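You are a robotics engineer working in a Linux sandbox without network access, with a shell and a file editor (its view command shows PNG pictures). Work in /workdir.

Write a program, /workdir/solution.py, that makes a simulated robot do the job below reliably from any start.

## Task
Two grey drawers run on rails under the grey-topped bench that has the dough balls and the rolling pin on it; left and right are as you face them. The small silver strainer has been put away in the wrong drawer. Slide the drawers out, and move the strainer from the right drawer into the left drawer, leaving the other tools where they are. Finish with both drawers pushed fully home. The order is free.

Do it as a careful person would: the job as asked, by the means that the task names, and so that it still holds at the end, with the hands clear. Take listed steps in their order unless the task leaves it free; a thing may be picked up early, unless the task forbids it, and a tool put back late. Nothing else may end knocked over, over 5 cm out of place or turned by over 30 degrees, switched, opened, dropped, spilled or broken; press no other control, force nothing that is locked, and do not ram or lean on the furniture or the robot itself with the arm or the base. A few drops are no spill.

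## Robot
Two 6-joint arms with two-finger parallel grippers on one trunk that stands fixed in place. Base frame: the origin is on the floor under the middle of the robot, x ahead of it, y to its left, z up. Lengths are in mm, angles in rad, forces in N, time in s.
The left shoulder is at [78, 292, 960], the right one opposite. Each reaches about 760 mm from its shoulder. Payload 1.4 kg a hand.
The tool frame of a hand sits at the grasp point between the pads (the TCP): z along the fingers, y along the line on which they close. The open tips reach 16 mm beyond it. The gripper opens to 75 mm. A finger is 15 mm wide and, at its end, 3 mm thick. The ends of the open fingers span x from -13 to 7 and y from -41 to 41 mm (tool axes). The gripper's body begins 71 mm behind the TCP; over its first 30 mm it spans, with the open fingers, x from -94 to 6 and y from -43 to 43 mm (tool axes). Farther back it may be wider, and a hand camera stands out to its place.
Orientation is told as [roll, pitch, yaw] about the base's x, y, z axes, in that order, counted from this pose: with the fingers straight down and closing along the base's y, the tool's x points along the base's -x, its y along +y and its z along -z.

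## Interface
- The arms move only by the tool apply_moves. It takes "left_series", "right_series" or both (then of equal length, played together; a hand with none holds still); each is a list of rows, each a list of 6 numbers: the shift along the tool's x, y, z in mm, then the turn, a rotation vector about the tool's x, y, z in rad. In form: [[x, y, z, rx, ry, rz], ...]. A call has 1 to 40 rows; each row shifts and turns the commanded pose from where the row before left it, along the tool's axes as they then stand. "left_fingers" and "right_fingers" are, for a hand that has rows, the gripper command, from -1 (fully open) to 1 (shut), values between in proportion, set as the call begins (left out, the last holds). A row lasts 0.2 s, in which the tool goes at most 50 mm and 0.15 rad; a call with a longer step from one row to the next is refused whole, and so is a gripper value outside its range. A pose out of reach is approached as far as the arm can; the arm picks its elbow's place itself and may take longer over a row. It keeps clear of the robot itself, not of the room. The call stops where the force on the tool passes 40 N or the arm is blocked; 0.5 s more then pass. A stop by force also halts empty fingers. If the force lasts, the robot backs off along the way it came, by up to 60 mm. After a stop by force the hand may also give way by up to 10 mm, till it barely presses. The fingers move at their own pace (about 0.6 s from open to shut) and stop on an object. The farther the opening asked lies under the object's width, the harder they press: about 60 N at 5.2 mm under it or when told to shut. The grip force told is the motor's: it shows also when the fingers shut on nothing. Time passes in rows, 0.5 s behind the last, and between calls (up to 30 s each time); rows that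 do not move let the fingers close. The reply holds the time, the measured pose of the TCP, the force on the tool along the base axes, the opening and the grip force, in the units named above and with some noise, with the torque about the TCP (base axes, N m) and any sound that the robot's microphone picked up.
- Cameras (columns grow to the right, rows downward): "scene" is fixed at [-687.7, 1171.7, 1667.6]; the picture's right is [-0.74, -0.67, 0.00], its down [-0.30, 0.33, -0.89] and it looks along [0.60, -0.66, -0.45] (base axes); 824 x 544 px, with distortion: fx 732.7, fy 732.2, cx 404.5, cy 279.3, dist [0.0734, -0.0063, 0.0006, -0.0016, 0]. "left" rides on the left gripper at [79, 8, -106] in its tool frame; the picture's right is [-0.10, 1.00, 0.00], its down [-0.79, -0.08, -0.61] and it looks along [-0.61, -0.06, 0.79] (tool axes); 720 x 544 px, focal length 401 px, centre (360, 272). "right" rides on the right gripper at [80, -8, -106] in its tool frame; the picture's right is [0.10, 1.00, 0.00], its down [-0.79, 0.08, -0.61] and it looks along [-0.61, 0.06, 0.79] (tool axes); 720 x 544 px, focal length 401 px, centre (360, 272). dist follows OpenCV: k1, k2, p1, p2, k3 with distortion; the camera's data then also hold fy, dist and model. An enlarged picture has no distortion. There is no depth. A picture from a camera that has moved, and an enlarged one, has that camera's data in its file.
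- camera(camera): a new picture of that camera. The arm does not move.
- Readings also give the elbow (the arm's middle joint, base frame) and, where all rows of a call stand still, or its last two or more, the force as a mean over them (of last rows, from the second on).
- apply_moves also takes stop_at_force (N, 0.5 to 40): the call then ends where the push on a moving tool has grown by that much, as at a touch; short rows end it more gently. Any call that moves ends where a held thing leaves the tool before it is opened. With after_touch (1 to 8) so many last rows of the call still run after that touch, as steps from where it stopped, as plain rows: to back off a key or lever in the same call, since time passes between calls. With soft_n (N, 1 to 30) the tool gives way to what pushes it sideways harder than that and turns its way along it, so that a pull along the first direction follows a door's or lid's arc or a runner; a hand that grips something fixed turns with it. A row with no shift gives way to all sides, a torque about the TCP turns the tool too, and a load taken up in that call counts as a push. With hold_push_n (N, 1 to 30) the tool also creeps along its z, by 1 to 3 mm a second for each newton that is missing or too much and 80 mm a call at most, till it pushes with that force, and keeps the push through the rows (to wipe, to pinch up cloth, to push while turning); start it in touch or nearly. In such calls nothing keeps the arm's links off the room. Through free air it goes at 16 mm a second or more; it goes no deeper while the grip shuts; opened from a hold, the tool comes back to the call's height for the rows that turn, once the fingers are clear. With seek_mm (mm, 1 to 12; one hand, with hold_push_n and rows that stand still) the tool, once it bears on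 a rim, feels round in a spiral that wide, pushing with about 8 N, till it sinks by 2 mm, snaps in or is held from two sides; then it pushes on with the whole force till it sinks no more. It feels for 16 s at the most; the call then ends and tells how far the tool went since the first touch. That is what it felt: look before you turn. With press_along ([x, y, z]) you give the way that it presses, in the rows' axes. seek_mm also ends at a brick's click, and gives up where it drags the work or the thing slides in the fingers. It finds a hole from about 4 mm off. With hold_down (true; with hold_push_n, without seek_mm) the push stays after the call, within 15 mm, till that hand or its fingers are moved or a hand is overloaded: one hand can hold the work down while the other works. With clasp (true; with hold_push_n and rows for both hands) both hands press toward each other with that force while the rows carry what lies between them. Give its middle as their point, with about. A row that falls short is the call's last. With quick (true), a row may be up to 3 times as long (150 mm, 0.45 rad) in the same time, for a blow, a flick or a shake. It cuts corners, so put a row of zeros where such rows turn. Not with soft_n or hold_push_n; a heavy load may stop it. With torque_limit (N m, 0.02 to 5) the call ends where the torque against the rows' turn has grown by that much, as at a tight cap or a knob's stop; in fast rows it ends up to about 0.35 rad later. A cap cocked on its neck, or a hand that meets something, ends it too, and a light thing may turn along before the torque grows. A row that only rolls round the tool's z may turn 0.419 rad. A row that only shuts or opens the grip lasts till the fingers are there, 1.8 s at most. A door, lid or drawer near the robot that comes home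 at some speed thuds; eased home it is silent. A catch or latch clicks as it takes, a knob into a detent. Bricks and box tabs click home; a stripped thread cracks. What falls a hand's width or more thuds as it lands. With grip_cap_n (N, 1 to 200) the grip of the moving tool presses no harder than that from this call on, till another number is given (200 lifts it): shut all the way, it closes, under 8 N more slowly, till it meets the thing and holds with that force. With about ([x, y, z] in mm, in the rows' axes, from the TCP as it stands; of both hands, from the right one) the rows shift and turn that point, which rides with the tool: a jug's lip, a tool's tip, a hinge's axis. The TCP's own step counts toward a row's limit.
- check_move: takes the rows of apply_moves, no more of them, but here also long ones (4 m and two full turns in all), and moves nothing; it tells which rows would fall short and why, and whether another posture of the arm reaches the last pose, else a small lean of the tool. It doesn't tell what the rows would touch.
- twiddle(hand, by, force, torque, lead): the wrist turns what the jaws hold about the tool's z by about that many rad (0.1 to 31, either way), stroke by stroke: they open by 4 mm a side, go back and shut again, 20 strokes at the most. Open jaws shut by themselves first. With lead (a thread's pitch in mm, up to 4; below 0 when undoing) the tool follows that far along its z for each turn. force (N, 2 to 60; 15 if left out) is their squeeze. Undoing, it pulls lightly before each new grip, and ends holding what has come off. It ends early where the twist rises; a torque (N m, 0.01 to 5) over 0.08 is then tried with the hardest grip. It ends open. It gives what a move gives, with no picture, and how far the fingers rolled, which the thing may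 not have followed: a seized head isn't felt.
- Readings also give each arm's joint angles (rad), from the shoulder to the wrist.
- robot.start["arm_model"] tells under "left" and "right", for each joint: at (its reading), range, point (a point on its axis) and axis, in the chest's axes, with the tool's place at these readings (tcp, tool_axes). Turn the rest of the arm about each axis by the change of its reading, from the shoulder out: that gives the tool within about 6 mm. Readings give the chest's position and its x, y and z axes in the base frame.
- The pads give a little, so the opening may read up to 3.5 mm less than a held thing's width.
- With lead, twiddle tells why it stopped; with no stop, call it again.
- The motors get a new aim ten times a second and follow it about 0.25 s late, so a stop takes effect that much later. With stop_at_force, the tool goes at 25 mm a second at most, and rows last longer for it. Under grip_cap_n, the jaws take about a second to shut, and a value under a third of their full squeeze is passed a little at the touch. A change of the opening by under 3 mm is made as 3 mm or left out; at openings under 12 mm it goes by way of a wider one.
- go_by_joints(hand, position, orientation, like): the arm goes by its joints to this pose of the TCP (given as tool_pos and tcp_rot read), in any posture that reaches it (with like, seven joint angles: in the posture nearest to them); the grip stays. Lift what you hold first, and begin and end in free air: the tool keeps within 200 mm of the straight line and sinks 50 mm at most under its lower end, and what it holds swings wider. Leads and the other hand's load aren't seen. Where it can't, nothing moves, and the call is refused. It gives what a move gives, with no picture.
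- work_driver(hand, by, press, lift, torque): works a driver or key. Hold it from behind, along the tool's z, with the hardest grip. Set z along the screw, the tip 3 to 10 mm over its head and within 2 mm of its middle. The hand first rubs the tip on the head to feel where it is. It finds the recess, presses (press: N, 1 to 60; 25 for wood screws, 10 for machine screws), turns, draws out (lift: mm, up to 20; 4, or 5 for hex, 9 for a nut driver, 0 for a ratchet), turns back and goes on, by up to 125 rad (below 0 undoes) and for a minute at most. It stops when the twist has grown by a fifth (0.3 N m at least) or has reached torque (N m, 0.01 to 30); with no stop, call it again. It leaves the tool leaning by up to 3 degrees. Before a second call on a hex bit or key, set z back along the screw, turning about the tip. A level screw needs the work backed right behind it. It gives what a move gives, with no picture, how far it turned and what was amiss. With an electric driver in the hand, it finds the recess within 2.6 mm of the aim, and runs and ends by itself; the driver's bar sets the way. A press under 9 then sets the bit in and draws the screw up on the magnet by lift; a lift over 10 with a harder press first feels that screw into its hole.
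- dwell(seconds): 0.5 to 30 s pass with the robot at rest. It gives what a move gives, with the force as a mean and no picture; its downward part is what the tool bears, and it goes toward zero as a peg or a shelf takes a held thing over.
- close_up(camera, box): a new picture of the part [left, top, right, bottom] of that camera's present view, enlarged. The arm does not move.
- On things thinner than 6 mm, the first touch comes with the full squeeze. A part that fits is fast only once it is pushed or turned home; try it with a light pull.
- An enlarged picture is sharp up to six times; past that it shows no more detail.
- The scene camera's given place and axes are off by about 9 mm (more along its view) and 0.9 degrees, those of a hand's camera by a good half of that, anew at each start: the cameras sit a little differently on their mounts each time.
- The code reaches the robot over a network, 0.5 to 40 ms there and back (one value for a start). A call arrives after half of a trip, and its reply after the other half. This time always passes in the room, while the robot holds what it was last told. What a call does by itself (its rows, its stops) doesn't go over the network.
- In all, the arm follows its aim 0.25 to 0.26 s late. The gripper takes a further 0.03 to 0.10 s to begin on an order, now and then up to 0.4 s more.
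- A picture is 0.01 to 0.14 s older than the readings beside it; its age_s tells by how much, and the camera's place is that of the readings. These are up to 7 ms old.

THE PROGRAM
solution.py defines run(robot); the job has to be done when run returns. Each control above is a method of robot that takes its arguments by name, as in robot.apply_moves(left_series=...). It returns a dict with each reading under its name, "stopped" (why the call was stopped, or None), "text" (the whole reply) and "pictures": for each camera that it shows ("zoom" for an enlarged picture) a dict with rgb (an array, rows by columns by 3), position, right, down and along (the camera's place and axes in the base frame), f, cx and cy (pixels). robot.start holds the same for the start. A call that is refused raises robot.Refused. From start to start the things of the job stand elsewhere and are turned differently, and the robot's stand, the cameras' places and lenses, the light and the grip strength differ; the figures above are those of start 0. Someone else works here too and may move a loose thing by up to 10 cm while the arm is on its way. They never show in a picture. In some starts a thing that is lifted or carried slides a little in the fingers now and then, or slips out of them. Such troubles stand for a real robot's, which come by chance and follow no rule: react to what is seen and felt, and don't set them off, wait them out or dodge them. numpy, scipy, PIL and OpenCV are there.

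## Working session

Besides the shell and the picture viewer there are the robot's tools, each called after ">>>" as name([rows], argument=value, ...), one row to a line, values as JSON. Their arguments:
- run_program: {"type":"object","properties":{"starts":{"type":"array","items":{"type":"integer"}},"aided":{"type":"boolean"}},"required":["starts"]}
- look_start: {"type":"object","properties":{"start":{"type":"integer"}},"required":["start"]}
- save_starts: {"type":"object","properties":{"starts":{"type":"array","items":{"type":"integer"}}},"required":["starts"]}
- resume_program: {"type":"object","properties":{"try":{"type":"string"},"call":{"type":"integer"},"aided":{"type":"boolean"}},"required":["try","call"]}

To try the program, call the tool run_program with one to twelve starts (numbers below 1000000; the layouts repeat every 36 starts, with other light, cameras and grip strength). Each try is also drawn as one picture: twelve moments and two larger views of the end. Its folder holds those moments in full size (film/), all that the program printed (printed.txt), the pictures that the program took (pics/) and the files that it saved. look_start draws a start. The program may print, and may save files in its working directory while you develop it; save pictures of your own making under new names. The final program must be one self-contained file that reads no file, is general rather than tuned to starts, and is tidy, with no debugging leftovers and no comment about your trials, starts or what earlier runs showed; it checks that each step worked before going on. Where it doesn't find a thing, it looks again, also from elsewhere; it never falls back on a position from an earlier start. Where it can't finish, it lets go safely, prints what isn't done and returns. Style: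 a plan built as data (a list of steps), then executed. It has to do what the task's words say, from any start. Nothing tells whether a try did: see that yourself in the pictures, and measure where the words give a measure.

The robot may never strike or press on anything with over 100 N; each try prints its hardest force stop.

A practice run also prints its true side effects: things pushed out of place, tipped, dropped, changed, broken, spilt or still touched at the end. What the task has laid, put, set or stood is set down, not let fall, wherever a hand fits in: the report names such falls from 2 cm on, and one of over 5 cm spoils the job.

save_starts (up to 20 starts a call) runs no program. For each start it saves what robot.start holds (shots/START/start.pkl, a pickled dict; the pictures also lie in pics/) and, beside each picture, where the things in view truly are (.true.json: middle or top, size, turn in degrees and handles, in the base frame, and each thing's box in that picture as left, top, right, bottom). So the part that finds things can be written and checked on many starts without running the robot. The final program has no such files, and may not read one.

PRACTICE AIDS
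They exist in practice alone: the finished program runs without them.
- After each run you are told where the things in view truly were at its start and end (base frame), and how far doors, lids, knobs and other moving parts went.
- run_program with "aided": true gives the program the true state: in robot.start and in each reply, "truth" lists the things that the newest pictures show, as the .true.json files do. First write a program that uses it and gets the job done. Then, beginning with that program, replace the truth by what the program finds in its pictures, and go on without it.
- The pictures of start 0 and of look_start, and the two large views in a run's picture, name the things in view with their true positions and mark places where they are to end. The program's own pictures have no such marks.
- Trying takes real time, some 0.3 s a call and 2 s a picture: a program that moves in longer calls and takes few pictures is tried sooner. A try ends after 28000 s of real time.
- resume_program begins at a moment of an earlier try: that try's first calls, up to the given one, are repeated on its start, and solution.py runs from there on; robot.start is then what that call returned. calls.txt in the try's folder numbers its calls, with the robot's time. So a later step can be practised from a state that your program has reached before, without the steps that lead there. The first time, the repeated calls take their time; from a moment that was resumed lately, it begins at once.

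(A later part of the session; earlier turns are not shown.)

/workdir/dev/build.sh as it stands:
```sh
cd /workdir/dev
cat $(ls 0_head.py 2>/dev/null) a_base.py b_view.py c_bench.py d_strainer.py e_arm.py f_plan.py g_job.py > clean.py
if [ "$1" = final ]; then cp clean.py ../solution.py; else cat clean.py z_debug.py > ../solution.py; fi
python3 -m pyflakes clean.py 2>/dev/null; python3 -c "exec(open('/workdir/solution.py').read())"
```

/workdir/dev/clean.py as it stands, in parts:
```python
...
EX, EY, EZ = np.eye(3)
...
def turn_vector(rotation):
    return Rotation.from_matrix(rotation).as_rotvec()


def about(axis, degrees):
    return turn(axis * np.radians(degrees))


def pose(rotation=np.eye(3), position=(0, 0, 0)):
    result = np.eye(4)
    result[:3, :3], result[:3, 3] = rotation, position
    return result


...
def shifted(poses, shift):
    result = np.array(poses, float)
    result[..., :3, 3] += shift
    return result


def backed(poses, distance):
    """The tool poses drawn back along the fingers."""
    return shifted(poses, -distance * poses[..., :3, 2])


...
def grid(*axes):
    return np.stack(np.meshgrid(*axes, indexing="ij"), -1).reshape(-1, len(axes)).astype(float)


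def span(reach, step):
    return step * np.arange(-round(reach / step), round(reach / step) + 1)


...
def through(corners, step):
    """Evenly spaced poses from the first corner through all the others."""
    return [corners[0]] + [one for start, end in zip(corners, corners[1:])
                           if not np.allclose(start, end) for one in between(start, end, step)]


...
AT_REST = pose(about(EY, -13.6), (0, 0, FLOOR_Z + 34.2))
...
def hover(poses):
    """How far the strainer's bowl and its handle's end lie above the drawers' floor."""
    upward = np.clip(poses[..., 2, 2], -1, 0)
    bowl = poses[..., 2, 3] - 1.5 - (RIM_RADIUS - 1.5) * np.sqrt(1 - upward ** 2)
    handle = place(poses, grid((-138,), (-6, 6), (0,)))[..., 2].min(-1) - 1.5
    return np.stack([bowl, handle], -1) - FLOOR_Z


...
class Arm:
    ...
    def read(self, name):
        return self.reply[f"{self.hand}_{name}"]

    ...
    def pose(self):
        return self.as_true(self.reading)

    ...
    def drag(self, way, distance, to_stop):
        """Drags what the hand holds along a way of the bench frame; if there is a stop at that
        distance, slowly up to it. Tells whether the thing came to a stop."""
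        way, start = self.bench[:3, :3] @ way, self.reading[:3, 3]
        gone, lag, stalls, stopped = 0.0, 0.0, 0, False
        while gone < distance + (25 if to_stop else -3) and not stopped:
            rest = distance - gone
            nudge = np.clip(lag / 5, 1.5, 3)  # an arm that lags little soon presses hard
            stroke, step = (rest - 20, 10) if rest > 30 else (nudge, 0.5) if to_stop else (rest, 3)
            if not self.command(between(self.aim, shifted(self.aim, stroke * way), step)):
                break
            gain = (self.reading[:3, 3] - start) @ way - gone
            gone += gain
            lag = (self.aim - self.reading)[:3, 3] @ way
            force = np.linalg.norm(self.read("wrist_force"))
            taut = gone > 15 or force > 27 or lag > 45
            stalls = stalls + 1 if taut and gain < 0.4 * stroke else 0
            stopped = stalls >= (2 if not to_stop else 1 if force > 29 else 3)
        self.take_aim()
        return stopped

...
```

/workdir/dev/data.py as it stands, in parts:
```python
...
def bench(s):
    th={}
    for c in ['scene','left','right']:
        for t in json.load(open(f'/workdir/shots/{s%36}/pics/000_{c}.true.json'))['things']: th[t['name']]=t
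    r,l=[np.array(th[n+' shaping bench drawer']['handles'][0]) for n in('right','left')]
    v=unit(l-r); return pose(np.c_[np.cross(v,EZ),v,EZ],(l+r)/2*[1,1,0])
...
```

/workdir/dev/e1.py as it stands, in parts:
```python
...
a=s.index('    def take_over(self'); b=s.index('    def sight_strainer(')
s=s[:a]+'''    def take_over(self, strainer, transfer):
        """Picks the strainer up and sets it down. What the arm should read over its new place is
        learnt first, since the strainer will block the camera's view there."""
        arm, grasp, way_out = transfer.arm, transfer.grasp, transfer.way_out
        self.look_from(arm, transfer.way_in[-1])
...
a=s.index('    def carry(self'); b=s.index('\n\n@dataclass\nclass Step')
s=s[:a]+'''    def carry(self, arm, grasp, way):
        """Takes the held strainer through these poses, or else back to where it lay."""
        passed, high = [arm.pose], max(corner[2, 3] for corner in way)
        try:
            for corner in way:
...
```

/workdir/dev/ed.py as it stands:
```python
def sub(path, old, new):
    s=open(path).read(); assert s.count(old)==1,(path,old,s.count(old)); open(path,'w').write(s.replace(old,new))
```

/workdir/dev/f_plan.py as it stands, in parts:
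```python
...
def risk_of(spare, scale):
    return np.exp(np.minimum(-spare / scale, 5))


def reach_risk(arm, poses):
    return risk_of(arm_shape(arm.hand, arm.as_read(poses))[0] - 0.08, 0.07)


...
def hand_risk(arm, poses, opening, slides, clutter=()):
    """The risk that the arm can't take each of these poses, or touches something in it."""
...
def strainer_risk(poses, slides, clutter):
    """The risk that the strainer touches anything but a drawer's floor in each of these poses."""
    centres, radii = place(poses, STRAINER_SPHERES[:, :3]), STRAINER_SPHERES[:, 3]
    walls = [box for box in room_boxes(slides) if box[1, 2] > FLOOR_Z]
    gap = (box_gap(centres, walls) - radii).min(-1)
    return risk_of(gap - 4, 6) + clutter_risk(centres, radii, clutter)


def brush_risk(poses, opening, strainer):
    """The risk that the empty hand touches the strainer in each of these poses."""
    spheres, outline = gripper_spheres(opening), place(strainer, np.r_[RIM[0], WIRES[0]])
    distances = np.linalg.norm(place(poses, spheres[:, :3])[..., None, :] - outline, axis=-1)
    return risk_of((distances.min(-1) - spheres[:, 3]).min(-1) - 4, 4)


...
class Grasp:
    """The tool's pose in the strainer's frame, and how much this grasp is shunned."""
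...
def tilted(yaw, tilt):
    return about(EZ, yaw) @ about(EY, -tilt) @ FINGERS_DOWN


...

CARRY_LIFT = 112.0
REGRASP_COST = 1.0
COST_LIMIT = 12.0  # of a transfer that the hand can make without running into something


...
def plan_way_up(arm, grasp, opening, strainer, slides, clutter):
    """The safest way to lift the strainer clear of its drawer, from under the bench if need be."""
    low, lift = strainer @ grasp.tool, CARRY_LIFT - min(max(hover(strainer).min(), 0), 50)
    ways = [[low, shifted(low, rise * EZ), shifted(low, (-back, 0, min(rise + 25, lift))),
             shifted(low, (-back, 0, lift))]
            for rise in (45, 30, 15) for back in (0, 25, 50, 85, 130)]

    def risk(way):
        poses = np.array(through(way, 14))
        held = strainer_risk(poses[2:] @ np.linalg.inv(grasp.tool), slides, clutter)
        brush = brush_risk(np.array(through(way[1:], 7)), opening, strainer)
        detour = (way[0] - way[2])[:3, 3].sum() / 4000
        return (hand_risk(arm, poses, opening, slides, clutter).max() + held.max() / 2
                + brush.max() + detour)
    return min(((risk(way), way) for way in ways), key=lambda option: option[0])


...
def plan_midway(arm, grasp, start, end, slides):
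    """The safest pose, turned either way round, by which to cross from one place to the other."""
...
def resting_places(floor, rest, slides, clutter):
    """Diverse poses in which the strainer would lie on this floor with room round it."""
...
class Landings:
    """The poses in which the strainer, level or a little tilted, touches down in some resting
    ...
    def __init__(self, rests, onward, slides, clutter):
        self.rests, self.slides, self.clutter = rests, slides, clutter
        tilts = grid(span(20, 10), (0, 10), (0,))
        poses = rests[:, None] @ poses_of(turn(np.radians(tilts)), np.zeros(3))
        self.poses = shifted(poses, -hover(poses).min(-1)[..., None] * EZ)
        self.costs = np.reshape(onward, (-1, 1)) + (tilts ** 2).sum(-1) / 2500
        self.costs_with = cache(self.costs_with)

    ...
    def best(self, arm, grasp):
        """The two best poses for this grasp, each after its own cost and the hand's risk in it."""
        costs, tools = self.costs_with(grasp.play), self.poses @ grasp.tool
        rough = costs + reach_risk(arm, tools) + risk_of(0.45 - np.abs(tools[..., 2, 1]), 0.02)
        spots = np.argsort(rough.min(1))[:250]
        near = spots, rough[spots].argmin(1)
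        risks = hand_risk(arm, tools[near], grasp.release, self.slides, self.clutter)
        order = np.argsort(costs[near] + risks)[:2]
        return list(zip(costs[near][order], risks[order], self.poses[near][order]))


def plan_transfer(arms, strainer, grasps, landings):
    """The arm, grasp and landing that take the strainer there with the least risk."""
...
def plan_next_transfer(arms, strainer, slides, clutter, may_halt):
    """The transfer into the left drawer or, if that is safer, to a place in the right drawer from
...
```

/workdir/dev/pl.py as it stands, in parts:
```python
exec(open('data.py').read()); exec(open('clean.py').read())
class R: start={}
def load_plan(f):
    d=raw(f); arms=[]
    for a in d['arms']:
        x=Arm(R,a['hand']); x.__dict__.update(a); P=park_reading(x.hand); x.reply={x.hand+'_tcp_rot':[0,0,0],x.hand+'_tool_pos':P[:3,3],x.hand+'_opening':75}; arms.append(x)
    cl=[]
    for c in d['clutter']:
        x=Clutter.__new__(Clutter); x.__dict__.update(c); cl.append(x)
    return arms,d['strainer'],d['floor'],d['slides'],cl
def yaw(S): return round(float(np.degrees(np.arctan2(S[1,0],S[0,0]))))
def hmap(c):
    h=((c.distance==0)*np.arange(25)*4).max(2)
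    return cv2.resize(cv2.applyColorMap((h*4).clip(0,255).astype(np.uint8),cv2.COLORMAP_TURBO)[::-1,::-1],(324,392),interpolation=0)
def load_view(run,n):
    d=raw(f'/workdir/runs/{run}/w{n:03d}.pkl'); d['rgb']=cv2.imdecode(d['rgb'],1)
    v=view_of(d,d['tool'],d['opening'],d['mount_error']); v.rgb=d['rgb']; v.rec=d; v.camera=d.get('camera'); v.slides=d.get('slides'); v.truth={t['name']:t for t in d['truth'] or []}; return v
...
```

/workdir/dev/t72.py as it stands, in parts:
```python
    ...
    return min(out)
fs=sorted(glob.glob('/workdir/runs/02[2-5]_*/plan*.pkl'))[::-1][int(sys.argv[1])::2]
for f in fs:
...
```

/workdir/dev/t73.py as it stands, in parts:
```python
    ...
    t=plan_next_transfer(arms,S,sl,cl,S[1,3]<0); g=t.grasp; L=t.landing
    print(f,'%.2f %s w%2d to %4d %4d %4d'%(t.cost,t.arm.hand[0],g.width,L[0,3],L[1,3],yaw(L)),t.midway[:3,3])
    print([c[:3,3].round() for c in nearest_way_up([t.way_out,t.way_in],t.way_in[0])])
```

```bash
cd /workdir/dev && cat > t76.py <<'EOF'
exec(open('pl.py').read())
import sys,time
def upright_grasps():
    for x, yaw_, tilt, lean in grid((-56, -74, -100, -124), (0, 180), range(-10, 56, 5), span(24, 8)):
        tool = backed(pose(about(EX, lean) @ tilted(yaw_, tilt), (x, 0, 0)), 7)
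        cost = abs(tilt - 15) / 500 + (lean / 35) ** 2 + np.interp(-x,(56,74,100,124),(0,.1,1.,2.))
        yield Grasp(tool, cost, width=14, play=4, sink=6)
    angles = [angle * side for angle in range(50, 131, 20) for side in (1, -1)]
    for angle, yaw_, tilt, lean in grid(angles, (90, -90), range(-15, 51, 13), (0, 12)):
        tool = backed(pose(about(EY, lean) @ tilted(yaw_, tilt), (33, 0, 0)), 4)
        yield Grasp(pose(about(EZ, angle)) @ tool, 1.3 + abs(tilt - 10) / 300, width=4, play=15)
for f in ('029_start1105/plan043',):
    arms,S,_,sl,cl=load_plan('/workdir/runs/'+f+'.pkl')
    t0=time.time()
    t=plan_next_transfer(arms,S,sl,cl,S[1,3]<0); g=t.grasp; L=t.landing
    print(f,'%.2f %s w%2d to %4d %4d %4d'%(t.cost,t.arm.hand[0],g.width,L[0,3],L[1,3],yaw(L)),g.tool[:3,3].round(),g.tool[:3,2].round(2),time.time()-t0)
    print([c[:3,3].round() for c in t.way_out])
    print(hand_risk(t.arm,np.array(t.way_out),g.opening,sl,cl))
    print(S[:3,3], yaw(S), (S@g.tool)[:3,2])
EOF
OMP_NUM_THREADS=1 python3 t76.py
```

```text
029_start1105/plan043 19.52 r w14 to  -98  244   10 [-78.  -2.   6.] [ 0.6  0.2 -0.8] 12.453540325164795
[array([  -4., -169.,  717.]), array([  -4., -169.,  732.]), array([ -89., -169.,  757.]), array([ -89., -169.,  829.])]
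[1.2 2.8 1.1 0. ]
[  71.4 -184.4  730.4] -13 [ 0.8  0.1 -0.6]
```

```bash
cd /workdir/dev && cat >> t76.py <<'EOF'
for way,op in ((t.way_out,g.opening),(t.way_in,g.release)):
    P=np.array(through(way,14))
    print('hand',hand_risk(t.arm,P,op,sl,cl).round(1))
    print('hand nc',hand_risk(t.arm,P,op,sl,()).round(1))
    print('reach',reach_risk(t.arm,P).round(1))
    print('str',strainer_risk(P@np.linalg.inv(g.tool),sl,cl).round(1))
    print('str nc',strainer_risk(P@np.linalg.inv(g.tool),sl,()).round(1))
    print('brush',brush_risk(P,op,way[0]@np.linalg.inv(g.tool)).round(1))
print(plan_midway(t.arm,g,t.way_out[-1],t.way_in[-1],sl)[0], g.cost)
grasps=list(upright_grasps())
tools=S@np.array([x.tool for x in grasps])
for arm in arms:
  pk=hand_risk(arm,tools,37,sl,cl)
  for i in np.argsort(pk)[:8]:
    print(arm.hand,grasps[i].tool[:3,3].round(),grasps[i].tool[:3,2].round(2),pk[i].round(2),round(grasps[i].cost,2),plan_way_up(arm,grasps[i],37,S,sl,cl)[0].round(2))
cv2.imwrite('../pics/a.png',np.hstack([hmap(c) for c in cl]))
EOF
OMP_NUM_THREADS=1 python3 t76.py
```

```text
029_start1105/plan043 19.52 r w14 to  -98  244   10 [-78.  -2.   6.] [ 0.6  0.2 -0.8] 11.808468580245972
[array([  -4., -169.,  717.]), array([  -4., -169.,  732.]), array([ -89., -169.,  757.]), array([ -89., -169.,  829.])]
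[1.2 2.8 1.1 0. ]
[  71.4 -184.4  730.4] -13 [ 0.8  0.1 -0.6]
hand [1.2 1.  2.8 0.9 0.2 0.1 0.1 0.1 0.1 1.1 1.1 1.1 0.7 0.2 0.  0. ]
hand nc [0.6 0.6 2.6 0.8 0.1 0.  0.  0.  0.1 1.1 1.1 1.1 0.7 0.2 0.  0. ]
reach [0. 0. 0. 0. 0. 0. 0. 0. 0. 0. 0. 0. 0. 0. 0. 0.]
str [ 0.3  0.3  0.2  0.1  0.1  0.1  0.1  0.2  0.2  0.3  0.3  0.6  0.6  0.6  1.5 11. ]
str nc [ 0.2  0.2  0.2  0.   0.   0.   0.   0.   0.   0.   0.2  0.6  0.6  0.6  1.5 11. ]
brush [0.2 0.3 0.3 0.1 0.  0.  0.  0.  0.  0.  0.  0.  0.  0.  0.  0. ]
hand [3.3 3.4 2.5 1.5 0.6 0.2 0.2 0.2 0.2 0.2]
hand nc [1.3 1.3 1.3 0.7 0.2 0.1 0.1 0.1 0.2 0.2]
reach [0.2 0.2 0.1 0.1 0.1 0.1 0.1 0.1 0.2 0.2]
str [1.4 0.7 0.4 0.3 0.2 0.2 0.2 0.2 0.1 0.1]
str nc [0.1 0.1 0.1 0.1 0.1 0.1 0.1 0.1 0.1 0.1]
brush [0.6 0.9 0.1 0.  0.  0.  0.  0.  0.  0. ]
11.23706715237463 0.34897959183673466
left [-128.    2.    5.] [ 0.6 -0.3 -0.8] 4.26 2.51 44.92
left [-128.    2.    6.] [ 0.5 -0.3 -0.8] 4.69 2.5 45.35
left [-104.    2.    5.] [ 0.6 -0.3 -0.8] 5.9 1.51 28.63
left [-128.    2.    6.] [ 0.6 -0.2 -0.8] 6.96 2.25 47.62
left [-104.    1.    5.] [ 0.6 -0.2 -0.7] 8.31 1.26 48.97
left [-127.    3.    6.] [ 0.4 -0.4 -0.8] 8.47 2.49 15.77
left [-128.    1.    6.] [ 0.6 -0.1 -0.8] 8.75 2.09 49.41
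left [-104.    2.    5.] [ 0.6 -0.3 -0.7] 9.35 1.52 44.98
right [-78.  -1.   6.] [ 0.6  0.1 -0.8] 0.64 0.19 8.07
right [-104.    0.    6.] [ 0.6  0.  -0.8] 0.78 1.04 41.44
right [-78.   0.   6.] [ 0.6  0.  -0.8] 0.81 0.14 8.41
right [-104.    0.    6.] [ 0.5  0.  -0.9] 0.91 1.03 13.28
right [-78.  -2.   6.] [ 0.6  0.2 -0.8] 1.15 0.35 8.61
right [-104.    1.    6.] [ 0.6 -0.1 -0.8] 1.22 1.09 41.88
right [-78.   0.   5.] [ 0.6  0.  -0.8] 1.25 0.15 6.96
right [-104.   -1.    6.] [ 0.6  0.1 -0.8] 1.36 1.09 42.02
```

```bash
cd /workdir/dev && cat > t77.py <<'EOF'
exec(open('pl.py').read())
np.set_printoptions(linewidth=200,suppress=True)
arms,S,_,sl,cl=load_plan('/workdir/runs/029_start1105/plan043.pkl')
arm=arms[1]
print(arm.bench[:3,3],sl)
for x,tilt in ((-74,35),(-74,30),(-74,25),(-100,20),(-100,15),(-124,10),(-124,5)):
  tool = backed(pose(tilted(0, tilt), (x, 0, 0)), 7)
  low=S@tool
  for back in (100,110,130):
    rise=15
    way=[low, shifted(low, rise * EZ), shifted(low, (-back, 0, min(rise + 25, 112))),shifted(low, (-back, 0, 112))]
    P=np.array(through(way,14))
    print(x,tilt,back,'hand',hand_risk(arm,P,37,sl,cl).round(1),'str',strainer_risk(P@np.linalg.inv(tool),sl,cl).max().round(1))
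EOF
OMP_NUM_THREADS=1 python3 t77.py
```

```text
[624.4  -5.    0. ] {'left': np.float64(303.0336036674378), 'right': np.float64(318.92837212659816)}
-74 35 100 hand [ 0.8  1.6  2.8  1.5  0.3  0.   0.   0.   0.1  1.  12.1 12.1 12.   4.3  0.6  0.1  0. ] str 2.8
-74 35 110 hand [ 0.8  1.6  2.8  1.5  0.3  0.   0.   0.   0.1  0.7  7.8 89.2 89.1 86.8 12.3  1.2  0.1  0. ] str 0.5
-74 35 130 hand [  0.8   1.6   2.8   1.3   0.2   0.    0.    0.    0.2   2.1  26.9 148.6 148.6 148.5 146.4  13.5   1.2   0.1   0. ] str 0.4
-74 30 100 hand [ 5.9  6.9 17.8  1.9  1.2  0.2  0.   0.   0.1  0.6  7.4  7.1  2.4  0.4  0.   0.   0. ] str 2.8
-74 30 110 hand [ 5.9  6.9 17.8  1.9  1.2  0.2  0.   0.   0.1  0.5  4.8 54.7 49.1  7.7  0.8  0.1  0.   0. ] str 0.5
-74 30 130 hand [  5.9   6.9  17.8   1.7   0.9   0.1   0.    0.    0.1   1.3  16.5 148.6 148.6 107.8   9.8   0.9   0.1   0.    0. ] str 0.4
-74 25 100 hand [46.8 23.3 31.9 12.8  2.2  0.7  0.1  0.   0.   0.3  3.4  1.2  0.2  0.   0.   0.   0. ] str 2.8
-74 25 110 hand [46.8 23.3 31.9 13.4  2.   0.7  0.1  0.   0.   0.2  2.4 22.8  4.4  0.5  0.1  0.   0.   0. ] str 0.5
-74 25 130 hand [ 46.8  23.3  31.9  11.5   1.7   0.5   0.1   0.    0.1   0.7   8.1 100.1  82.3   7.5   0.7   0.1   0.    0.    0. ] str 0.4
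-100 20 100 hand [26.3 10.1  5.8  0.8  0.1  0.   0.   0.2  1.3 10.4 21.3  2.   0.2  0.   0.   0.   0. ] str 2.8
-100 20 110 hand [26.3 10.1  5.8  0.9  0.1  0.   0.   0.1  1.   9.1 35.4 21.3  2.   0.2  0.   0.   0.   0. ] str 0.5
-100 20 130 hand [26.3 10.1  5.8  0.8  0.1  0.   0.1  0.2  2.5 28.6 57.6 34.3  5.2  0.9  0.1  0.   0.   0.   0. ] str 0.4
-100 15 100 hand [150.8  81.   24.    5.6   0.8   0.1   0.    0.1   0.3   1.    1.7   0.2   0.    0.    0.    0.    0. ] str 2.8
-100 15 110 hand [150.8  81.   24.    6.    0.9   0.1   0.    0.1   0.3   1.    2.5   1.9   0.2   0.    0.    0.    0.    0. ] str 0.5
-100 15 130 hand [150.8  81.   24.    5.5   0.7   0.1   0.1   0.1   0.6   2.7   4.8   3.    1.4   0.2   0.    0.    0.    0.    0. ] str 0.4
-124 10 100 hand [151.7 149.2  47.5   6.1   0.7   0.1   0.1   0.4   0.9   1.    0.6   0.1   0.    0.    0.    0.    0. ] str 2.8
-124 10 110 hand [151.7 149.2  47.5   6.6   0.8   0.2   0.1   0.4   1.    1.6   1.    0.6   0.1   0.    0.    0.    0.    0. ] str 0.5
-124 10 130 hand [151.7 149.2  47.5   6.2   0.7   0.2   0.2   0.6   2.1   2.4   1.5   0.6   0.3   0.1   0.1   0.    0.    0.    0. ] str 0.4
-124 5 100 hand [151.9 149.3 149.1  79.5  11.4   1.3   0.2   0.2   0.2   0.2   0.2   0.1   0.    0.    0.    0.    0. ] str 2.8
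-124 5 110 hand [151.9 149.3 149.1  86.8  13.6   1.7   0.3   0.2   0.2   0.3   0.2   0.2   0.1   0.    0.    0.    0.    0. ] str 0.5
-124 5 130 hand [151.9 149.3 149.1  84.4  12.    1.4   0.3   0.2   0.3   0.4   0.3   0.2   0.3   0.1   0.1   0.    0.    0.    0. ] str 0.4
```

```bash
cd /workdir/dev && cat > t78.py <<'EOF'
exec(open('pl.py').read())
import sys,time
np.set_printoptions(linewidth=200,suppress=True)
def plan_way_up(arm, grasp, opening, strainer, slides, clutter):
    low, lift = strainer @ grasp.tool, CARRY_LIFT - min(max(hover(strainer).min(), 0), 50)
    def drawn(back, dip, height):
        return pose(about(EY, dip) @ low[:3, :3], low[:3, 3] + (-back, 0, min(height, lift)))
    ways = [[low, drawn(0, 0, rise), drawn(*retreat, rise + 25), drawn(*retreat, lift)]
            for rise in (45, 30, 15, 8) for retreat in RET]
    def risk(way):
        poses = np.array(through(way, 14))
        held = strainer_risk(poses[2:] @ np.linalg.inv(grasp.tool), slides, clutter)
        brush = brush_risk(np.array(through(way[1:], 7)), opening, strainer)
        detour = (way[0] - way[2])[:3, 3].sum() / 4000
        return (hand_risk(arm, poses, opening, slides, clutter).max() + held.max() / 2
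                + brush.max() + detour)
    return min(((risk(way), way) for way in ways), key=lambda option: option[0])
RET=[(0,0),(25,0),(50,0),(85,0),(100,20),(125,20),(110,30)]
for f in ('029_start1105/plan043',):
    arms,S,_,sl,cl=load_plan('/workdir/runs/'+f+'.pkl')
    t0=time.time()
    t=plan_next_transfer(arms,S,sl,cl,S[1,3]<0); g=t.grasp; L=t.landing
    print(f,'%.2f %s w%2d to %4d %4d %4d'%(t.cost,t.arm.hand[0],g.width,L[0,3],L[1,3],yaw(L)),g.tool[:3,3].round(),g.tool[:3,2].round(2),time.time()-t0)
    print([(c[:3,3].round(),c[:3,2].round(2)) for c in t.way_out])
    print([(c[:3,3].round(),c[:3,2].round(2)) for c in t.way_in])
    for way,op in ((t.way_out,g.opening),(t.way_in,g.release)):
        P=np.array(through(way,14))
        print('hand',hand_risk(t.arm,P,op,sl,cl).round(1))
        print('hand nc',hand_risk(t.arm,P,op,sl,()).round(1))
        print('str',strainer_risk(P@np.linalg.inv(g.tool),sl,cl).round(1))
        print('str nc',strainer_risk(P@np.linalg.inv(g.tool),sl,()).round(1))
        print('brush',brush_risk(P,op,way[0]@np.linalg.inv(g.tool)).round(1))
    print(plan_midway(t.arm,g,t.way_out[-1],t.way_in[-1],sl)[0], g.cost)
EOF
OMP_NUM_THREADS=1 python3 t78.py
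```

```text
029_start1105/plan043 7.39 r w14 to   53  148    0 [-78.  -1.   6.] [ 0.6  0.1 -0.8] 16.132463216781616
[(array([  -4., -168.,  717.]), array([ 0.8, -0.1, -0.7])), (array([  -4., -168.,  725.]), array([ 0.8, -0.1, -0.7])), (array([-104., -168.,  750.]), array([ 0.5, -0.1, -0.9])), (array([-104., -168.,  829.]), array([ 0.5, -0.1, -0.9]))]
[(array([-23., 145., 719.]), array([ 0.7,  0.4, -0.6])), (array([-23., 145., 764.]), array([ 0.7,  0.4, -0.6])), (array([-123.,  145.,  789.]), array([ 0.5,  0.4, -0.8])), (array([-123.,  145.,  831.]), array([ 0.5,  0.4, -0.8]))]
hand [0.6 1.1 0.7 0.4 0.1 0.1 0.  0.1 0.2 0.4 0.1 0.  0.  0.  0.  0. ]
hand nc [0.5 1.  0.7 0.3 0.1 0.  0.  0.  0.1 0.2 0.  0.  0.  0.  0.  0. ]
str [0.3 0.3 0.1 0.1 0.3 0.4 0.8 0.8 0.6 0.6 0.4 0.4 0.2 0.1 0.  0.1]
str nc [0.2 0.2 0.  0.  0.  0.  0.  0.  0.  0.  0.  0.  0.  0.  0.  0.1]
brush [0.2 0.2 0.1 0.1 0.  0.  0.  0.  0.  0.  0.  0.  0.  0.  0.  0. ]
hand [4.3 3.9 2.7 2.2 2.5 1.  0.6 0.4 0.5 0.6 0.4 0.2 0.1 0.1 0.1 0.1]
hand nc [2.8 2.  1.9 1.8 2.2 0.9 0.5 0.4 0.4 0.4 0.2 0.1 0.1 0.1 0.1 0.1]
str [0.3 0.2 0.2 0.2 0.3 0.2 0.2 0.2 0.2 0.2 0.3 0.3 0.3 0.1 0.  0. ]
str nc [0.  0.  0.  0.  0.2 0.1 0.1 0.1 0.  0.  0.  0.  0.  0.  0.  0. ]
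brush [0.6 1.3 0.2 0.  0.  0.  0.  0.  0.  0.  0.  0.  0.  0.  0.  0. ]
0.8257695646576283 0.19224489795918367
```

```bash
cd /workdir/dev && cat > t79.py <<'EOF'
src=open('t78.py').read()
exec(src[:src.index("for f in")])
arms,strainer,_,slides,clutter=load_plan('/workdir/runs/029_start1105/plan043.pkl')
cv2.imwrite('../pics/a.png',np.hstack([hmap(c) for c in clutter]))
grasps=list(upright_grasps())
left, right = [resting_places(things.floor_seen, AT_REST, slides, clutter) for things in clutter]
goals = Landings(left, 0.0, slides, clutter)
onward = [grasp.cost + hand_risk(arm, right @ grasp.tool, grasp.opening, slides, clutter)
          + sum(goals.best(arm, grasp)[0][:2])
          for arm in arms for grasp in grasps[::3] if grasp.cost < 0.5]
on=np.min(onward,0); print(np.sort(on)[[0,10,50,100,300]])
halts = Landings(right, on + REGRASP_COST, slides, clutter)
t = plan_transfer(arms, strainer, grasps, halts); g=t.grasp; L=t.landing
print('%.2f %s w%2d to %4d %4d %4d'%(t.cost,t.arm.hand[0],g.width,L[0,3],L[1,3],yaw(L)),g.tool[:3,3].round(),g.tool[:3,2].round(2))
print(halts.best(t.arm,g)[0][:2])
for way,op in ((t.way_out,g.opening),(t.way_in,g.release)):
    P=np.array(through(way,14))
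    print('hand',hand_risk(t.arm,P,op,slides,clutter).round(1))
    print('hand nc',hand_risk(t.arm,P,op,slides,()).round(1))
    print('str',strainer_risk(P@np.linalg.inv(g.tool),slides,clutter).round(1))
EOF
OMP_NUM_THREADS=1 python3 t79.py
```

```text
[1.4 1.7 2.2 2.5 4.4]
9.08 r w14 to   -1 -116    0 [-78.  -2.   6.] [ 0.5  0.2 -0.8]
(np.float64(2.654491527081702), np.float64(0.533719265550092))
hand [2.4 3.8 1.  0.6 0.3 0.1 0.1 0.1 0.3 0.6 1.  0.8 0.2 0.1 0.  0.  0.  0. ]
hand nc [1.8 3.4 0.8 0.5 0.2 0.  0.  0.  0.1 0.4 0.7 0.4 0.  0.  0.  0.  0.  0. ]
str [0.3 0.3 0.1 0.2 0.3 0.4 0.8 0.8 0.6 0.6 0.5 0.4 0.4 0.2 0.1 0.  0.  0. ]
hand [0.5 0.1 0.1 0.1 0.1 0.7 1.5 0.6 0.1 0.  0.  0.  0.  0.  0.  0.  0. ]
hand nc [0.5 0.1 0.1 0.1 0.1 0.7 1.5 0.6 0.1 0.  0.  0.  0.  0.  0.  0.  0. ]
str [0.  0.  0.  0.  0.1 0.  0.  0.  0.  0.  0.  0.  0.  0.2 0.1 0.  0. ]
```

View /workdir/pics/a.png

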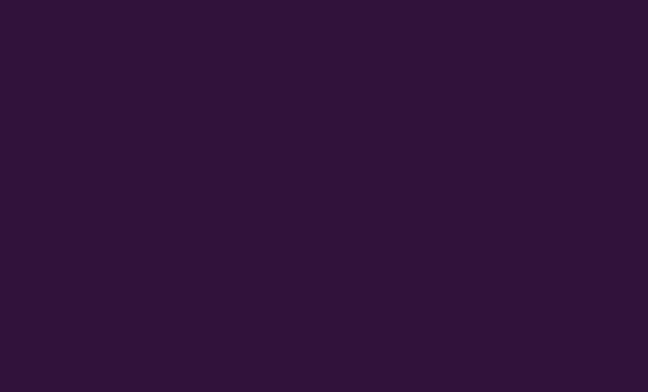

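```bash
cd /workdir/dev && cat > e1.py <<'EOF'
from ed import sub
sub('f_plan.py','''    ways = [[low, shifted(low, rise * EZ), shifted(low, (-back, 0, min(rise + 25, lift))),
             shifted(low, (-back, 0, lift))]
            for rise in (45, 30, 15) for back in (0, 25, 50, 85, 130)]

    def risk(way):''','''
    def drawn(back, dip, height):
        return pose(about(EY, dip) @ low[:3, :3], low[:3, 3] + (-back, 0, min(height, lift)))
    ways = [[low, drawn(0, 0, rise), drawn(*retreat, rise + 25), drawn(*retreat, lift)]
            for rise in (45, 30, 15, 8) for retreat in RETREATS]

    def risk(way):''')
sub('f_plan.py','''CARRY_LIFT = 112.0
''','''CARRY_LIFT = 112.0
# How far the hand may draw back as it rises, and by how many degrees it steepens meanwhile.
RETREATS = [(0, 0), (25, 0), (50, 0), (85, 0), (75, 15), (100, 20), (130, 0), (130, 25)]
''')
sub('f_plan.py','''        tilts = grid(span(20, 10), (0, 10), (0,))''','''        tilts = grid(span(20, 10), (0, 10, 20), (0,))''')
sub('f_plan.py','''        rough = costs + reach_risk(arm, tools) + risk_of(0.45 - np.abs(tools[..., 2, 1]), 0.02)
''','''        askew, flat = np.abs(tools[..., 2, 1]), np.maximum(tools[..., 2, 2] + 0.8, 0)
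        rough = costs + reach_risk(arm, tools) + risk_of(0.45 - askew, 0.02) + 4 * flat
''')
sub('e_arm.py','''            taut = gone > 15 or force > 27 or lag > 45
''','''            taut = gone > 15 or force > 25 or lag > 45
''')
sub('e_arm.py','''            stopped = stalls >= (2 if not to_stop else 1 if force > 29 else 3)
''','''            stopped = stalls >= (3 - (force > 25) - (force > 29) if to_stop else 2)
''')
EOF
cp clean.py clean_old.py; PYTHONPATH=. python3 e1.py && sh build.sh && cat > t80.py <<'EOF'
import sys,glob,time,pickle
src=open('pl.py').read().replace("clean.py",sys.argv[1]); exec(src)
files=[]
for r in sorted(glob.glob('/workdir/runs/02[4-9]_*')):
    fs=sorted(glob.glob(r+'/plan*.pkl'))
    files+=fs[:3]
out={}
for f in files:
    try: arms,S,_,sl,cl=load_plan(f)
    except Exception as e: continue
    t0=time.time()
    try: t=plan_next_transfer(arms,S,sl,cl,S[1,3]<0)
    except Exception as e: print(f,'ERR',e); continue
    g=t.grasp; L=t.landing
    dip=lambda w: round(float(np.degrees(np.linalg.norm(turn_vector(w[2][:3,:3]@w[0][:3,:3].T)))))
    print(f[14:-4],'%.2f %s w%2d to %4d %4d %4d pitch %d'%(t.cost,t.arm.hand[0],g.width,L[0,3],L[1,3],yaw(L),np.degrees(np.arcsin(L[2,0]))),g.tool[:3,3].round(),'out',(t.way_out[1]-t.way_out[0])[2,3].round(),(t.way_out[2]-t.way_out[0])[0,3].round(),dip(t.way_out),'in',(t.way_in[1]-t.way_in[0])[2,3].round(),(t.way_in[2]-t.way_in[0])[0,3].round(),dip(t.way_in),'%.0fs'%(time.time()-t0),flush=True)
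EOF
ls /workdir/runs/02[4-9]_*/plan*.pkl | wc -l
export OMP_NUM_THREADS=1; (timeout 570 python3 t80.py clean_old.py > o_old.txt &  timeout 570 python3 t80.py clean.py > o_new.txt; wait); wc -l o_old.txt o_new.txt
```

```text
55
  43 o_old.txt
  26 o_new.txt
  69 total
```

```bash
cd /workdir/dev && paste -d'\n' o_old.txt o_new.txt | head -52 | cut -c1-150
```

```text
024_start1020/plan022 1.51 l w14 to  -21  228    0 pitch 13 [-58.   0.   7.] out 30.0 -50.0 0 in 45.0 -25.0 0 6s
024_start1020/plan022 1.51 l w14 to  -21  228    0 pitch 13 [-58.   0.   7.] out 30.0 -50.0 0 in 45.0 -25.0 0 12s
024_start1031/plan022 1.69 l w14 to -123  236  170 pitch 13 [-51.  -0.   4.] out 45.0 -25.0 0 in 45.0 0.0 0 7s
024_start1031/plan022 1.69 l w14 to -123  236  170 pitch 13 [-51.  -0.   4.] out 45.0 -25.0 0 in 45.0 0.0 0 12s
024_start110/plan021 4.29 l w14 to  -87  236    0 pitch 3 [-76.   1.   7.] out 45.0 -85.0 0 in 45.0 0.0 0 13s
024_start110/plan021 2.70 l w14 to   16  236   10 pitch 3 [-77.   2.   6.] out 45.0 -75.0 15 in 45.0 -85.0 0 25s
025_start1046/plan022 3.36 l w14 to  -19 -196  -20 pitch 13 [-58.   2.   6.] out 30.0 -50.0 0 in 45.0 -50.0 0 14s
025_start1046/plan022 2.80 l w14 to  -48  236  -10 pitch 3 [-77.   2.   6.] out 45.0 -75.0 15 in 45.0 0.0 0 25s
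025_start1048/plan022 2.49 l w14 to   -1  236   10 pitch 13 [-76.   0.   7.] out 45.0 0.0 0 in 45.0 -50.0 0 18s
025_start1048/plan022 2.49 l w14 to   -1  236   10 pitch 13 [-76.   0.   7.] out 45.0 0.0 0 in 45.0 -50.0 0 29s
025_start1056/plan022 1.96 l w14 to   -4  236   10 pitch 13 [-58.   0.   7.] out 30.0 -50.0 0 in 45.0 -50.0 0 7s
025_start1056/plan022 1.96 l w14 to   -4  236   10 pitch 13 [-58.   0.   7.] out 30.0 -50.0 0 in 45.0 -50.0 0 12s
025_start1058/plan022 1.78 l w 4 to -182  252  170 pitch 13 [ 13. -31.   4.] out 45.0 0.0 0 in 45.0 0.0 0 7s
025_start1058/plan022 1.78 l w 4 to -182  252  170 pitch 13 [ 13. -31.   4.] out 45.0 0.0 0 in 45.0 0.0 0 13s
025_start1060/plan022 1.99 l w14 to -184  292   70 pitch 13 [-55.   0.   7.] out 45.0 0.0 0 in 30.0 0.0 0 7s
025_start1060/plan022 1.99 l w14 to -184  292   70 pitch 13 [-55.   0.   7.] out 45.0 0.0 0 in 30.0 0.0 0 13s
025_start1064/plan018 5.23 r w14 to  -16 -156   10 pitch 13 [-58.   0.   7.] out 30.0 -85.0 0 in 45.0 -50.0 0 14s
025_start1064/plan018 4.53 r w14 to -121  236  -10 pitch 13 [-60.   0.   6.] out 45.0 -75.0 15 in 45.0 0.0 0 26s
025_start1064/plan030 5.09 r w14 to -185 -188  -80 pitch 3 [-58.   0.   7.] out 45.0 -50.0 0 in 45.0 0.0 0 15s
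025_start1064/plan030 4.42 r w14 to -185 -188  -80 pitch 3 [-58.   0.   7.] out 45.0 -50.0 0 in 45.0 0.0 0 24s
025_start1064/plan041 4.79 r w 4 to -105  236   10 pitch 13 [-23.  24.   3.] out 45.0 0.0 0 in 45.0 0.0 0 14s
025_start1064/plan041 4.51 r w 4 to -201  116  167 pitch -6 [-22. -25.   4.] out 45.0 0.0 0 in 45.0 0.0 0 23s
025_start1067/plan022 2.19 l w 4 to -191  252  170 pitch 13 [ 13. -31.   4.] out 45.0 -50.0 0 in 45.0 0.0 0 17s
025_start1067/plan022 2.19 l w 4 to -191  252  170 pitch 13 [ 13. -31.   4.] out 45.0 -50.0 0 in 45.0 0.0 0 26s
025_start1070/plan022 2.13 l w14 to -124  236  170 pitch 13 [-51.  -1.   5.] out 45.0 0.0 0 in 45.0 0.0 0 18s
025_start1070/plan022 2.13 l w14 to -124  236  170 pitch 13 [-51.  -1.   5.] out 45.0 0.0 0 in 45.0 0.0 0 27s
025_start1071/plan022 2.25 l w 4 to -181  252  170 pitch 13 [ 23. -25.   4.] out 45.0 -25.0 0 in 45.0 0.0 0 18s
025_start1071/plan022 2.25 l w 4 to -181  252  170 pitch 13 [ 23. -25.   4.] out 45.0 -25.0 0 in 45.0 0.0 0 29s
025_start1076/plan018 5.75 r w14 to   -7  -92    0 pitch 13 [-76.  -1.   7.] out 30.0 -85.0 0 in 45.0 -50.0 0 13s
025_start1076/plan018 2.74 l w14 to  -21  228    2 pitch -6 [-60.   2.   5.] out 45.0 -75.0 15 in 45.0 -25.0 0 25s
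025_start1076/plan030 2.43 l w14 to   -5  228    0 pitch 13 [-59.   1.   6.] out 45.0 -50.0 0 in 45.0 -50.0 0 13s
025_start1076/plan030 2.36 l w14 to   -5  228    0 pitch 3 [-59.   1.   6.] out 45.0 -50.0 0 in 45.0 -50.0 0 26s
025_start1079/plan022 2.07 l w 4 to -190  252  170 pitch 13 [ 13. -31.   4.] out 45.0 -25.0 0 in 45.0 0.0 0 16s
025_start1079/plan022 2.07 l w 4 to -190  252  170 pitch 13 [ 13. -31.   4.] out 45.0 -25.0 0 in 45.0 0.0 0 25s
025_start1092/plan024 1.87 l w14 to  -20  228  -10 pitch 13 [-58.   0.   7.] out 30.0 -50.0 0 in 45.0 -25.0 0 6s
025_start1092/plan024 1.87 l w14 to  -20  228  -10 pitch 13 [-58.   0.   7.] out 30.0 -50.0 0 in 45.0 -25.0 0 11s
027_start1024/plan022 2.08 l w14 to -106  236    0 pitch 13 [-55.   0.   7.] out 45.0 0.0 0 in 45.0 0.0 0 17s
027_start1024/plan022 2.08 l w14 to -106  236    0 pitch 13 [-55.   0.   7.] out 45.0 0.0 0 in 45.0 0.0 0 26s
027_start1024/plan035 2.31 l w14 to  -19  228    0 pitch 13 [-58.  -1.   7.] out 45.0 0.0 0 in 45.0 -25.0 0 18s
027_start1024/plan035 2.31 l w14 to  -19  228    0 pitch 13 [-58.  -1.   7.] out 45.0 0.0 0 in 45.0 -25.0 0 27s
027_start1048/plan022 2.44 l w14 to   -1  236    0 pitch 13 [-76.   0.   7.] out 45.0 0.0 0 in 45.0 -85.0 0 17s
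027_start1048/plan022 2.44 l w14 to   -1  236    0 pitch 13 [-76.   0.   7.] out 45.0 0.0 0 in 45.0 -85.0 0 28s
027_start1048/plan030 1.68 l w14 to  -17  236    0 pitch 13 [-75.   0.   7.] out 45.0 0.0 0 in 45.0 -50.0 0 7s
027_start1048/plan030 1.68 l w14 to  -17  236    0 pitch 13 [-75.   0.   7.] out 45.0 0.0 0 in 45.0 -50.0 0 12s
027_start1058/plan022 1.83 l w 4 to -181  252  170 pitch 13 [ 13. -31.   4.] out 45.0 0.0 0 in 45.0 0.0 0 7s
027_start1058/plan022 1.83 l w 4 to -181  252  170 pitch 13 [ 13. -31.   4.] out 45.0 0.0 0 in 45.0 0.0 0 11s
028_start1024/plan022 2.28 l w14 to  -98  236    0 pitch 13 [-55.   0.   7.] out 45.0 0.0 0 in 45.0 0.0 0 18s
028_start1024/plan022 2.28 l w14 to  -98  236    0 pitch 13 [-55.   0.   7.] out 45.0 0.0 0 in 45.0 0.0 0 26s
028_start1024/plan035 2.42 l w14 to  -11  228    0 pitch 13 [-58.  -1.   7.] out 45.0 0.0 0 in 45.0 -50.0 0 19s
028_start1024/plan035 2.42 l w14 to  -11  228    0 pitch 13 [-58.  -1.   7.] out 45.0 0.0 0 in 45.0 -50.0 0 27s
028_start1058/plan022 1.85 l w 4 to -181  252  170 pitch 13 [ 13. -31.   4.] out 45.0 0.0 0 in 45.0 0.0 0 7s
028_start1058/plan022 1.85 l w 4 to -181  252  170 pitch 13 [ 13. -31.   4.] out 45.0 0.0 0 in 45.0 0.0 0 11s
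```

```bash
cd /workdir/dev && PYTHONPATH=. python3 -c "
from ed import sub
sub('f_plan.py','for rise in (45, 30, 15, 8) for','for rise in (45, 30, 10) for')
" && sh build.sh && cat > t81.py <<'EOF'
import sys
src=open('t80.py').read()
src=src.replace("out={}","files=['/workdir/runs/'+x+'.pkl' for x in sys.argv[2:]]")
exec(src)
EOF
OMP_NUM_THREADS=1 python3 t81.py clean.py 029_start1105/plan043 029_start1105/plan032 029_start1105/plan020 029_start1105/plan115 025_start1076/plan018
```

```text
029_start1105/plan043 4.65 r w14 to   -1 -116    0 pitch 3 [-78.  -1.   6.] out 10.0 -100.0 20 in 45.0 -75.0 15 14s
029_start1105/plan032 2.09 l w14 to   -2  228    0 pitch 3 [-60.   1.   6.] out 45.0 -75.0 15 in 45.0 -50.0 0 20s
029_start1105/plan020 2.13 l w14 to   20  228    0 pitch 3 [-78.   1.   6.] out 45.0 -75.0 15 in 45.0 -75.0 15 20s
029_start1105/plan115 4.91 r w14 to    5  -92   10 pitch 3 [-78.  -1.   6.] out 10.0 -100.0 20 in 45.0 -75.0 15 12s
025_start1076/plan018 2.74 l w14 to  -21  228    2 pitch -6 [-60.   2.   5.] out 45.0 -75.0 15 in 45.0 -25.0 0 18s
```

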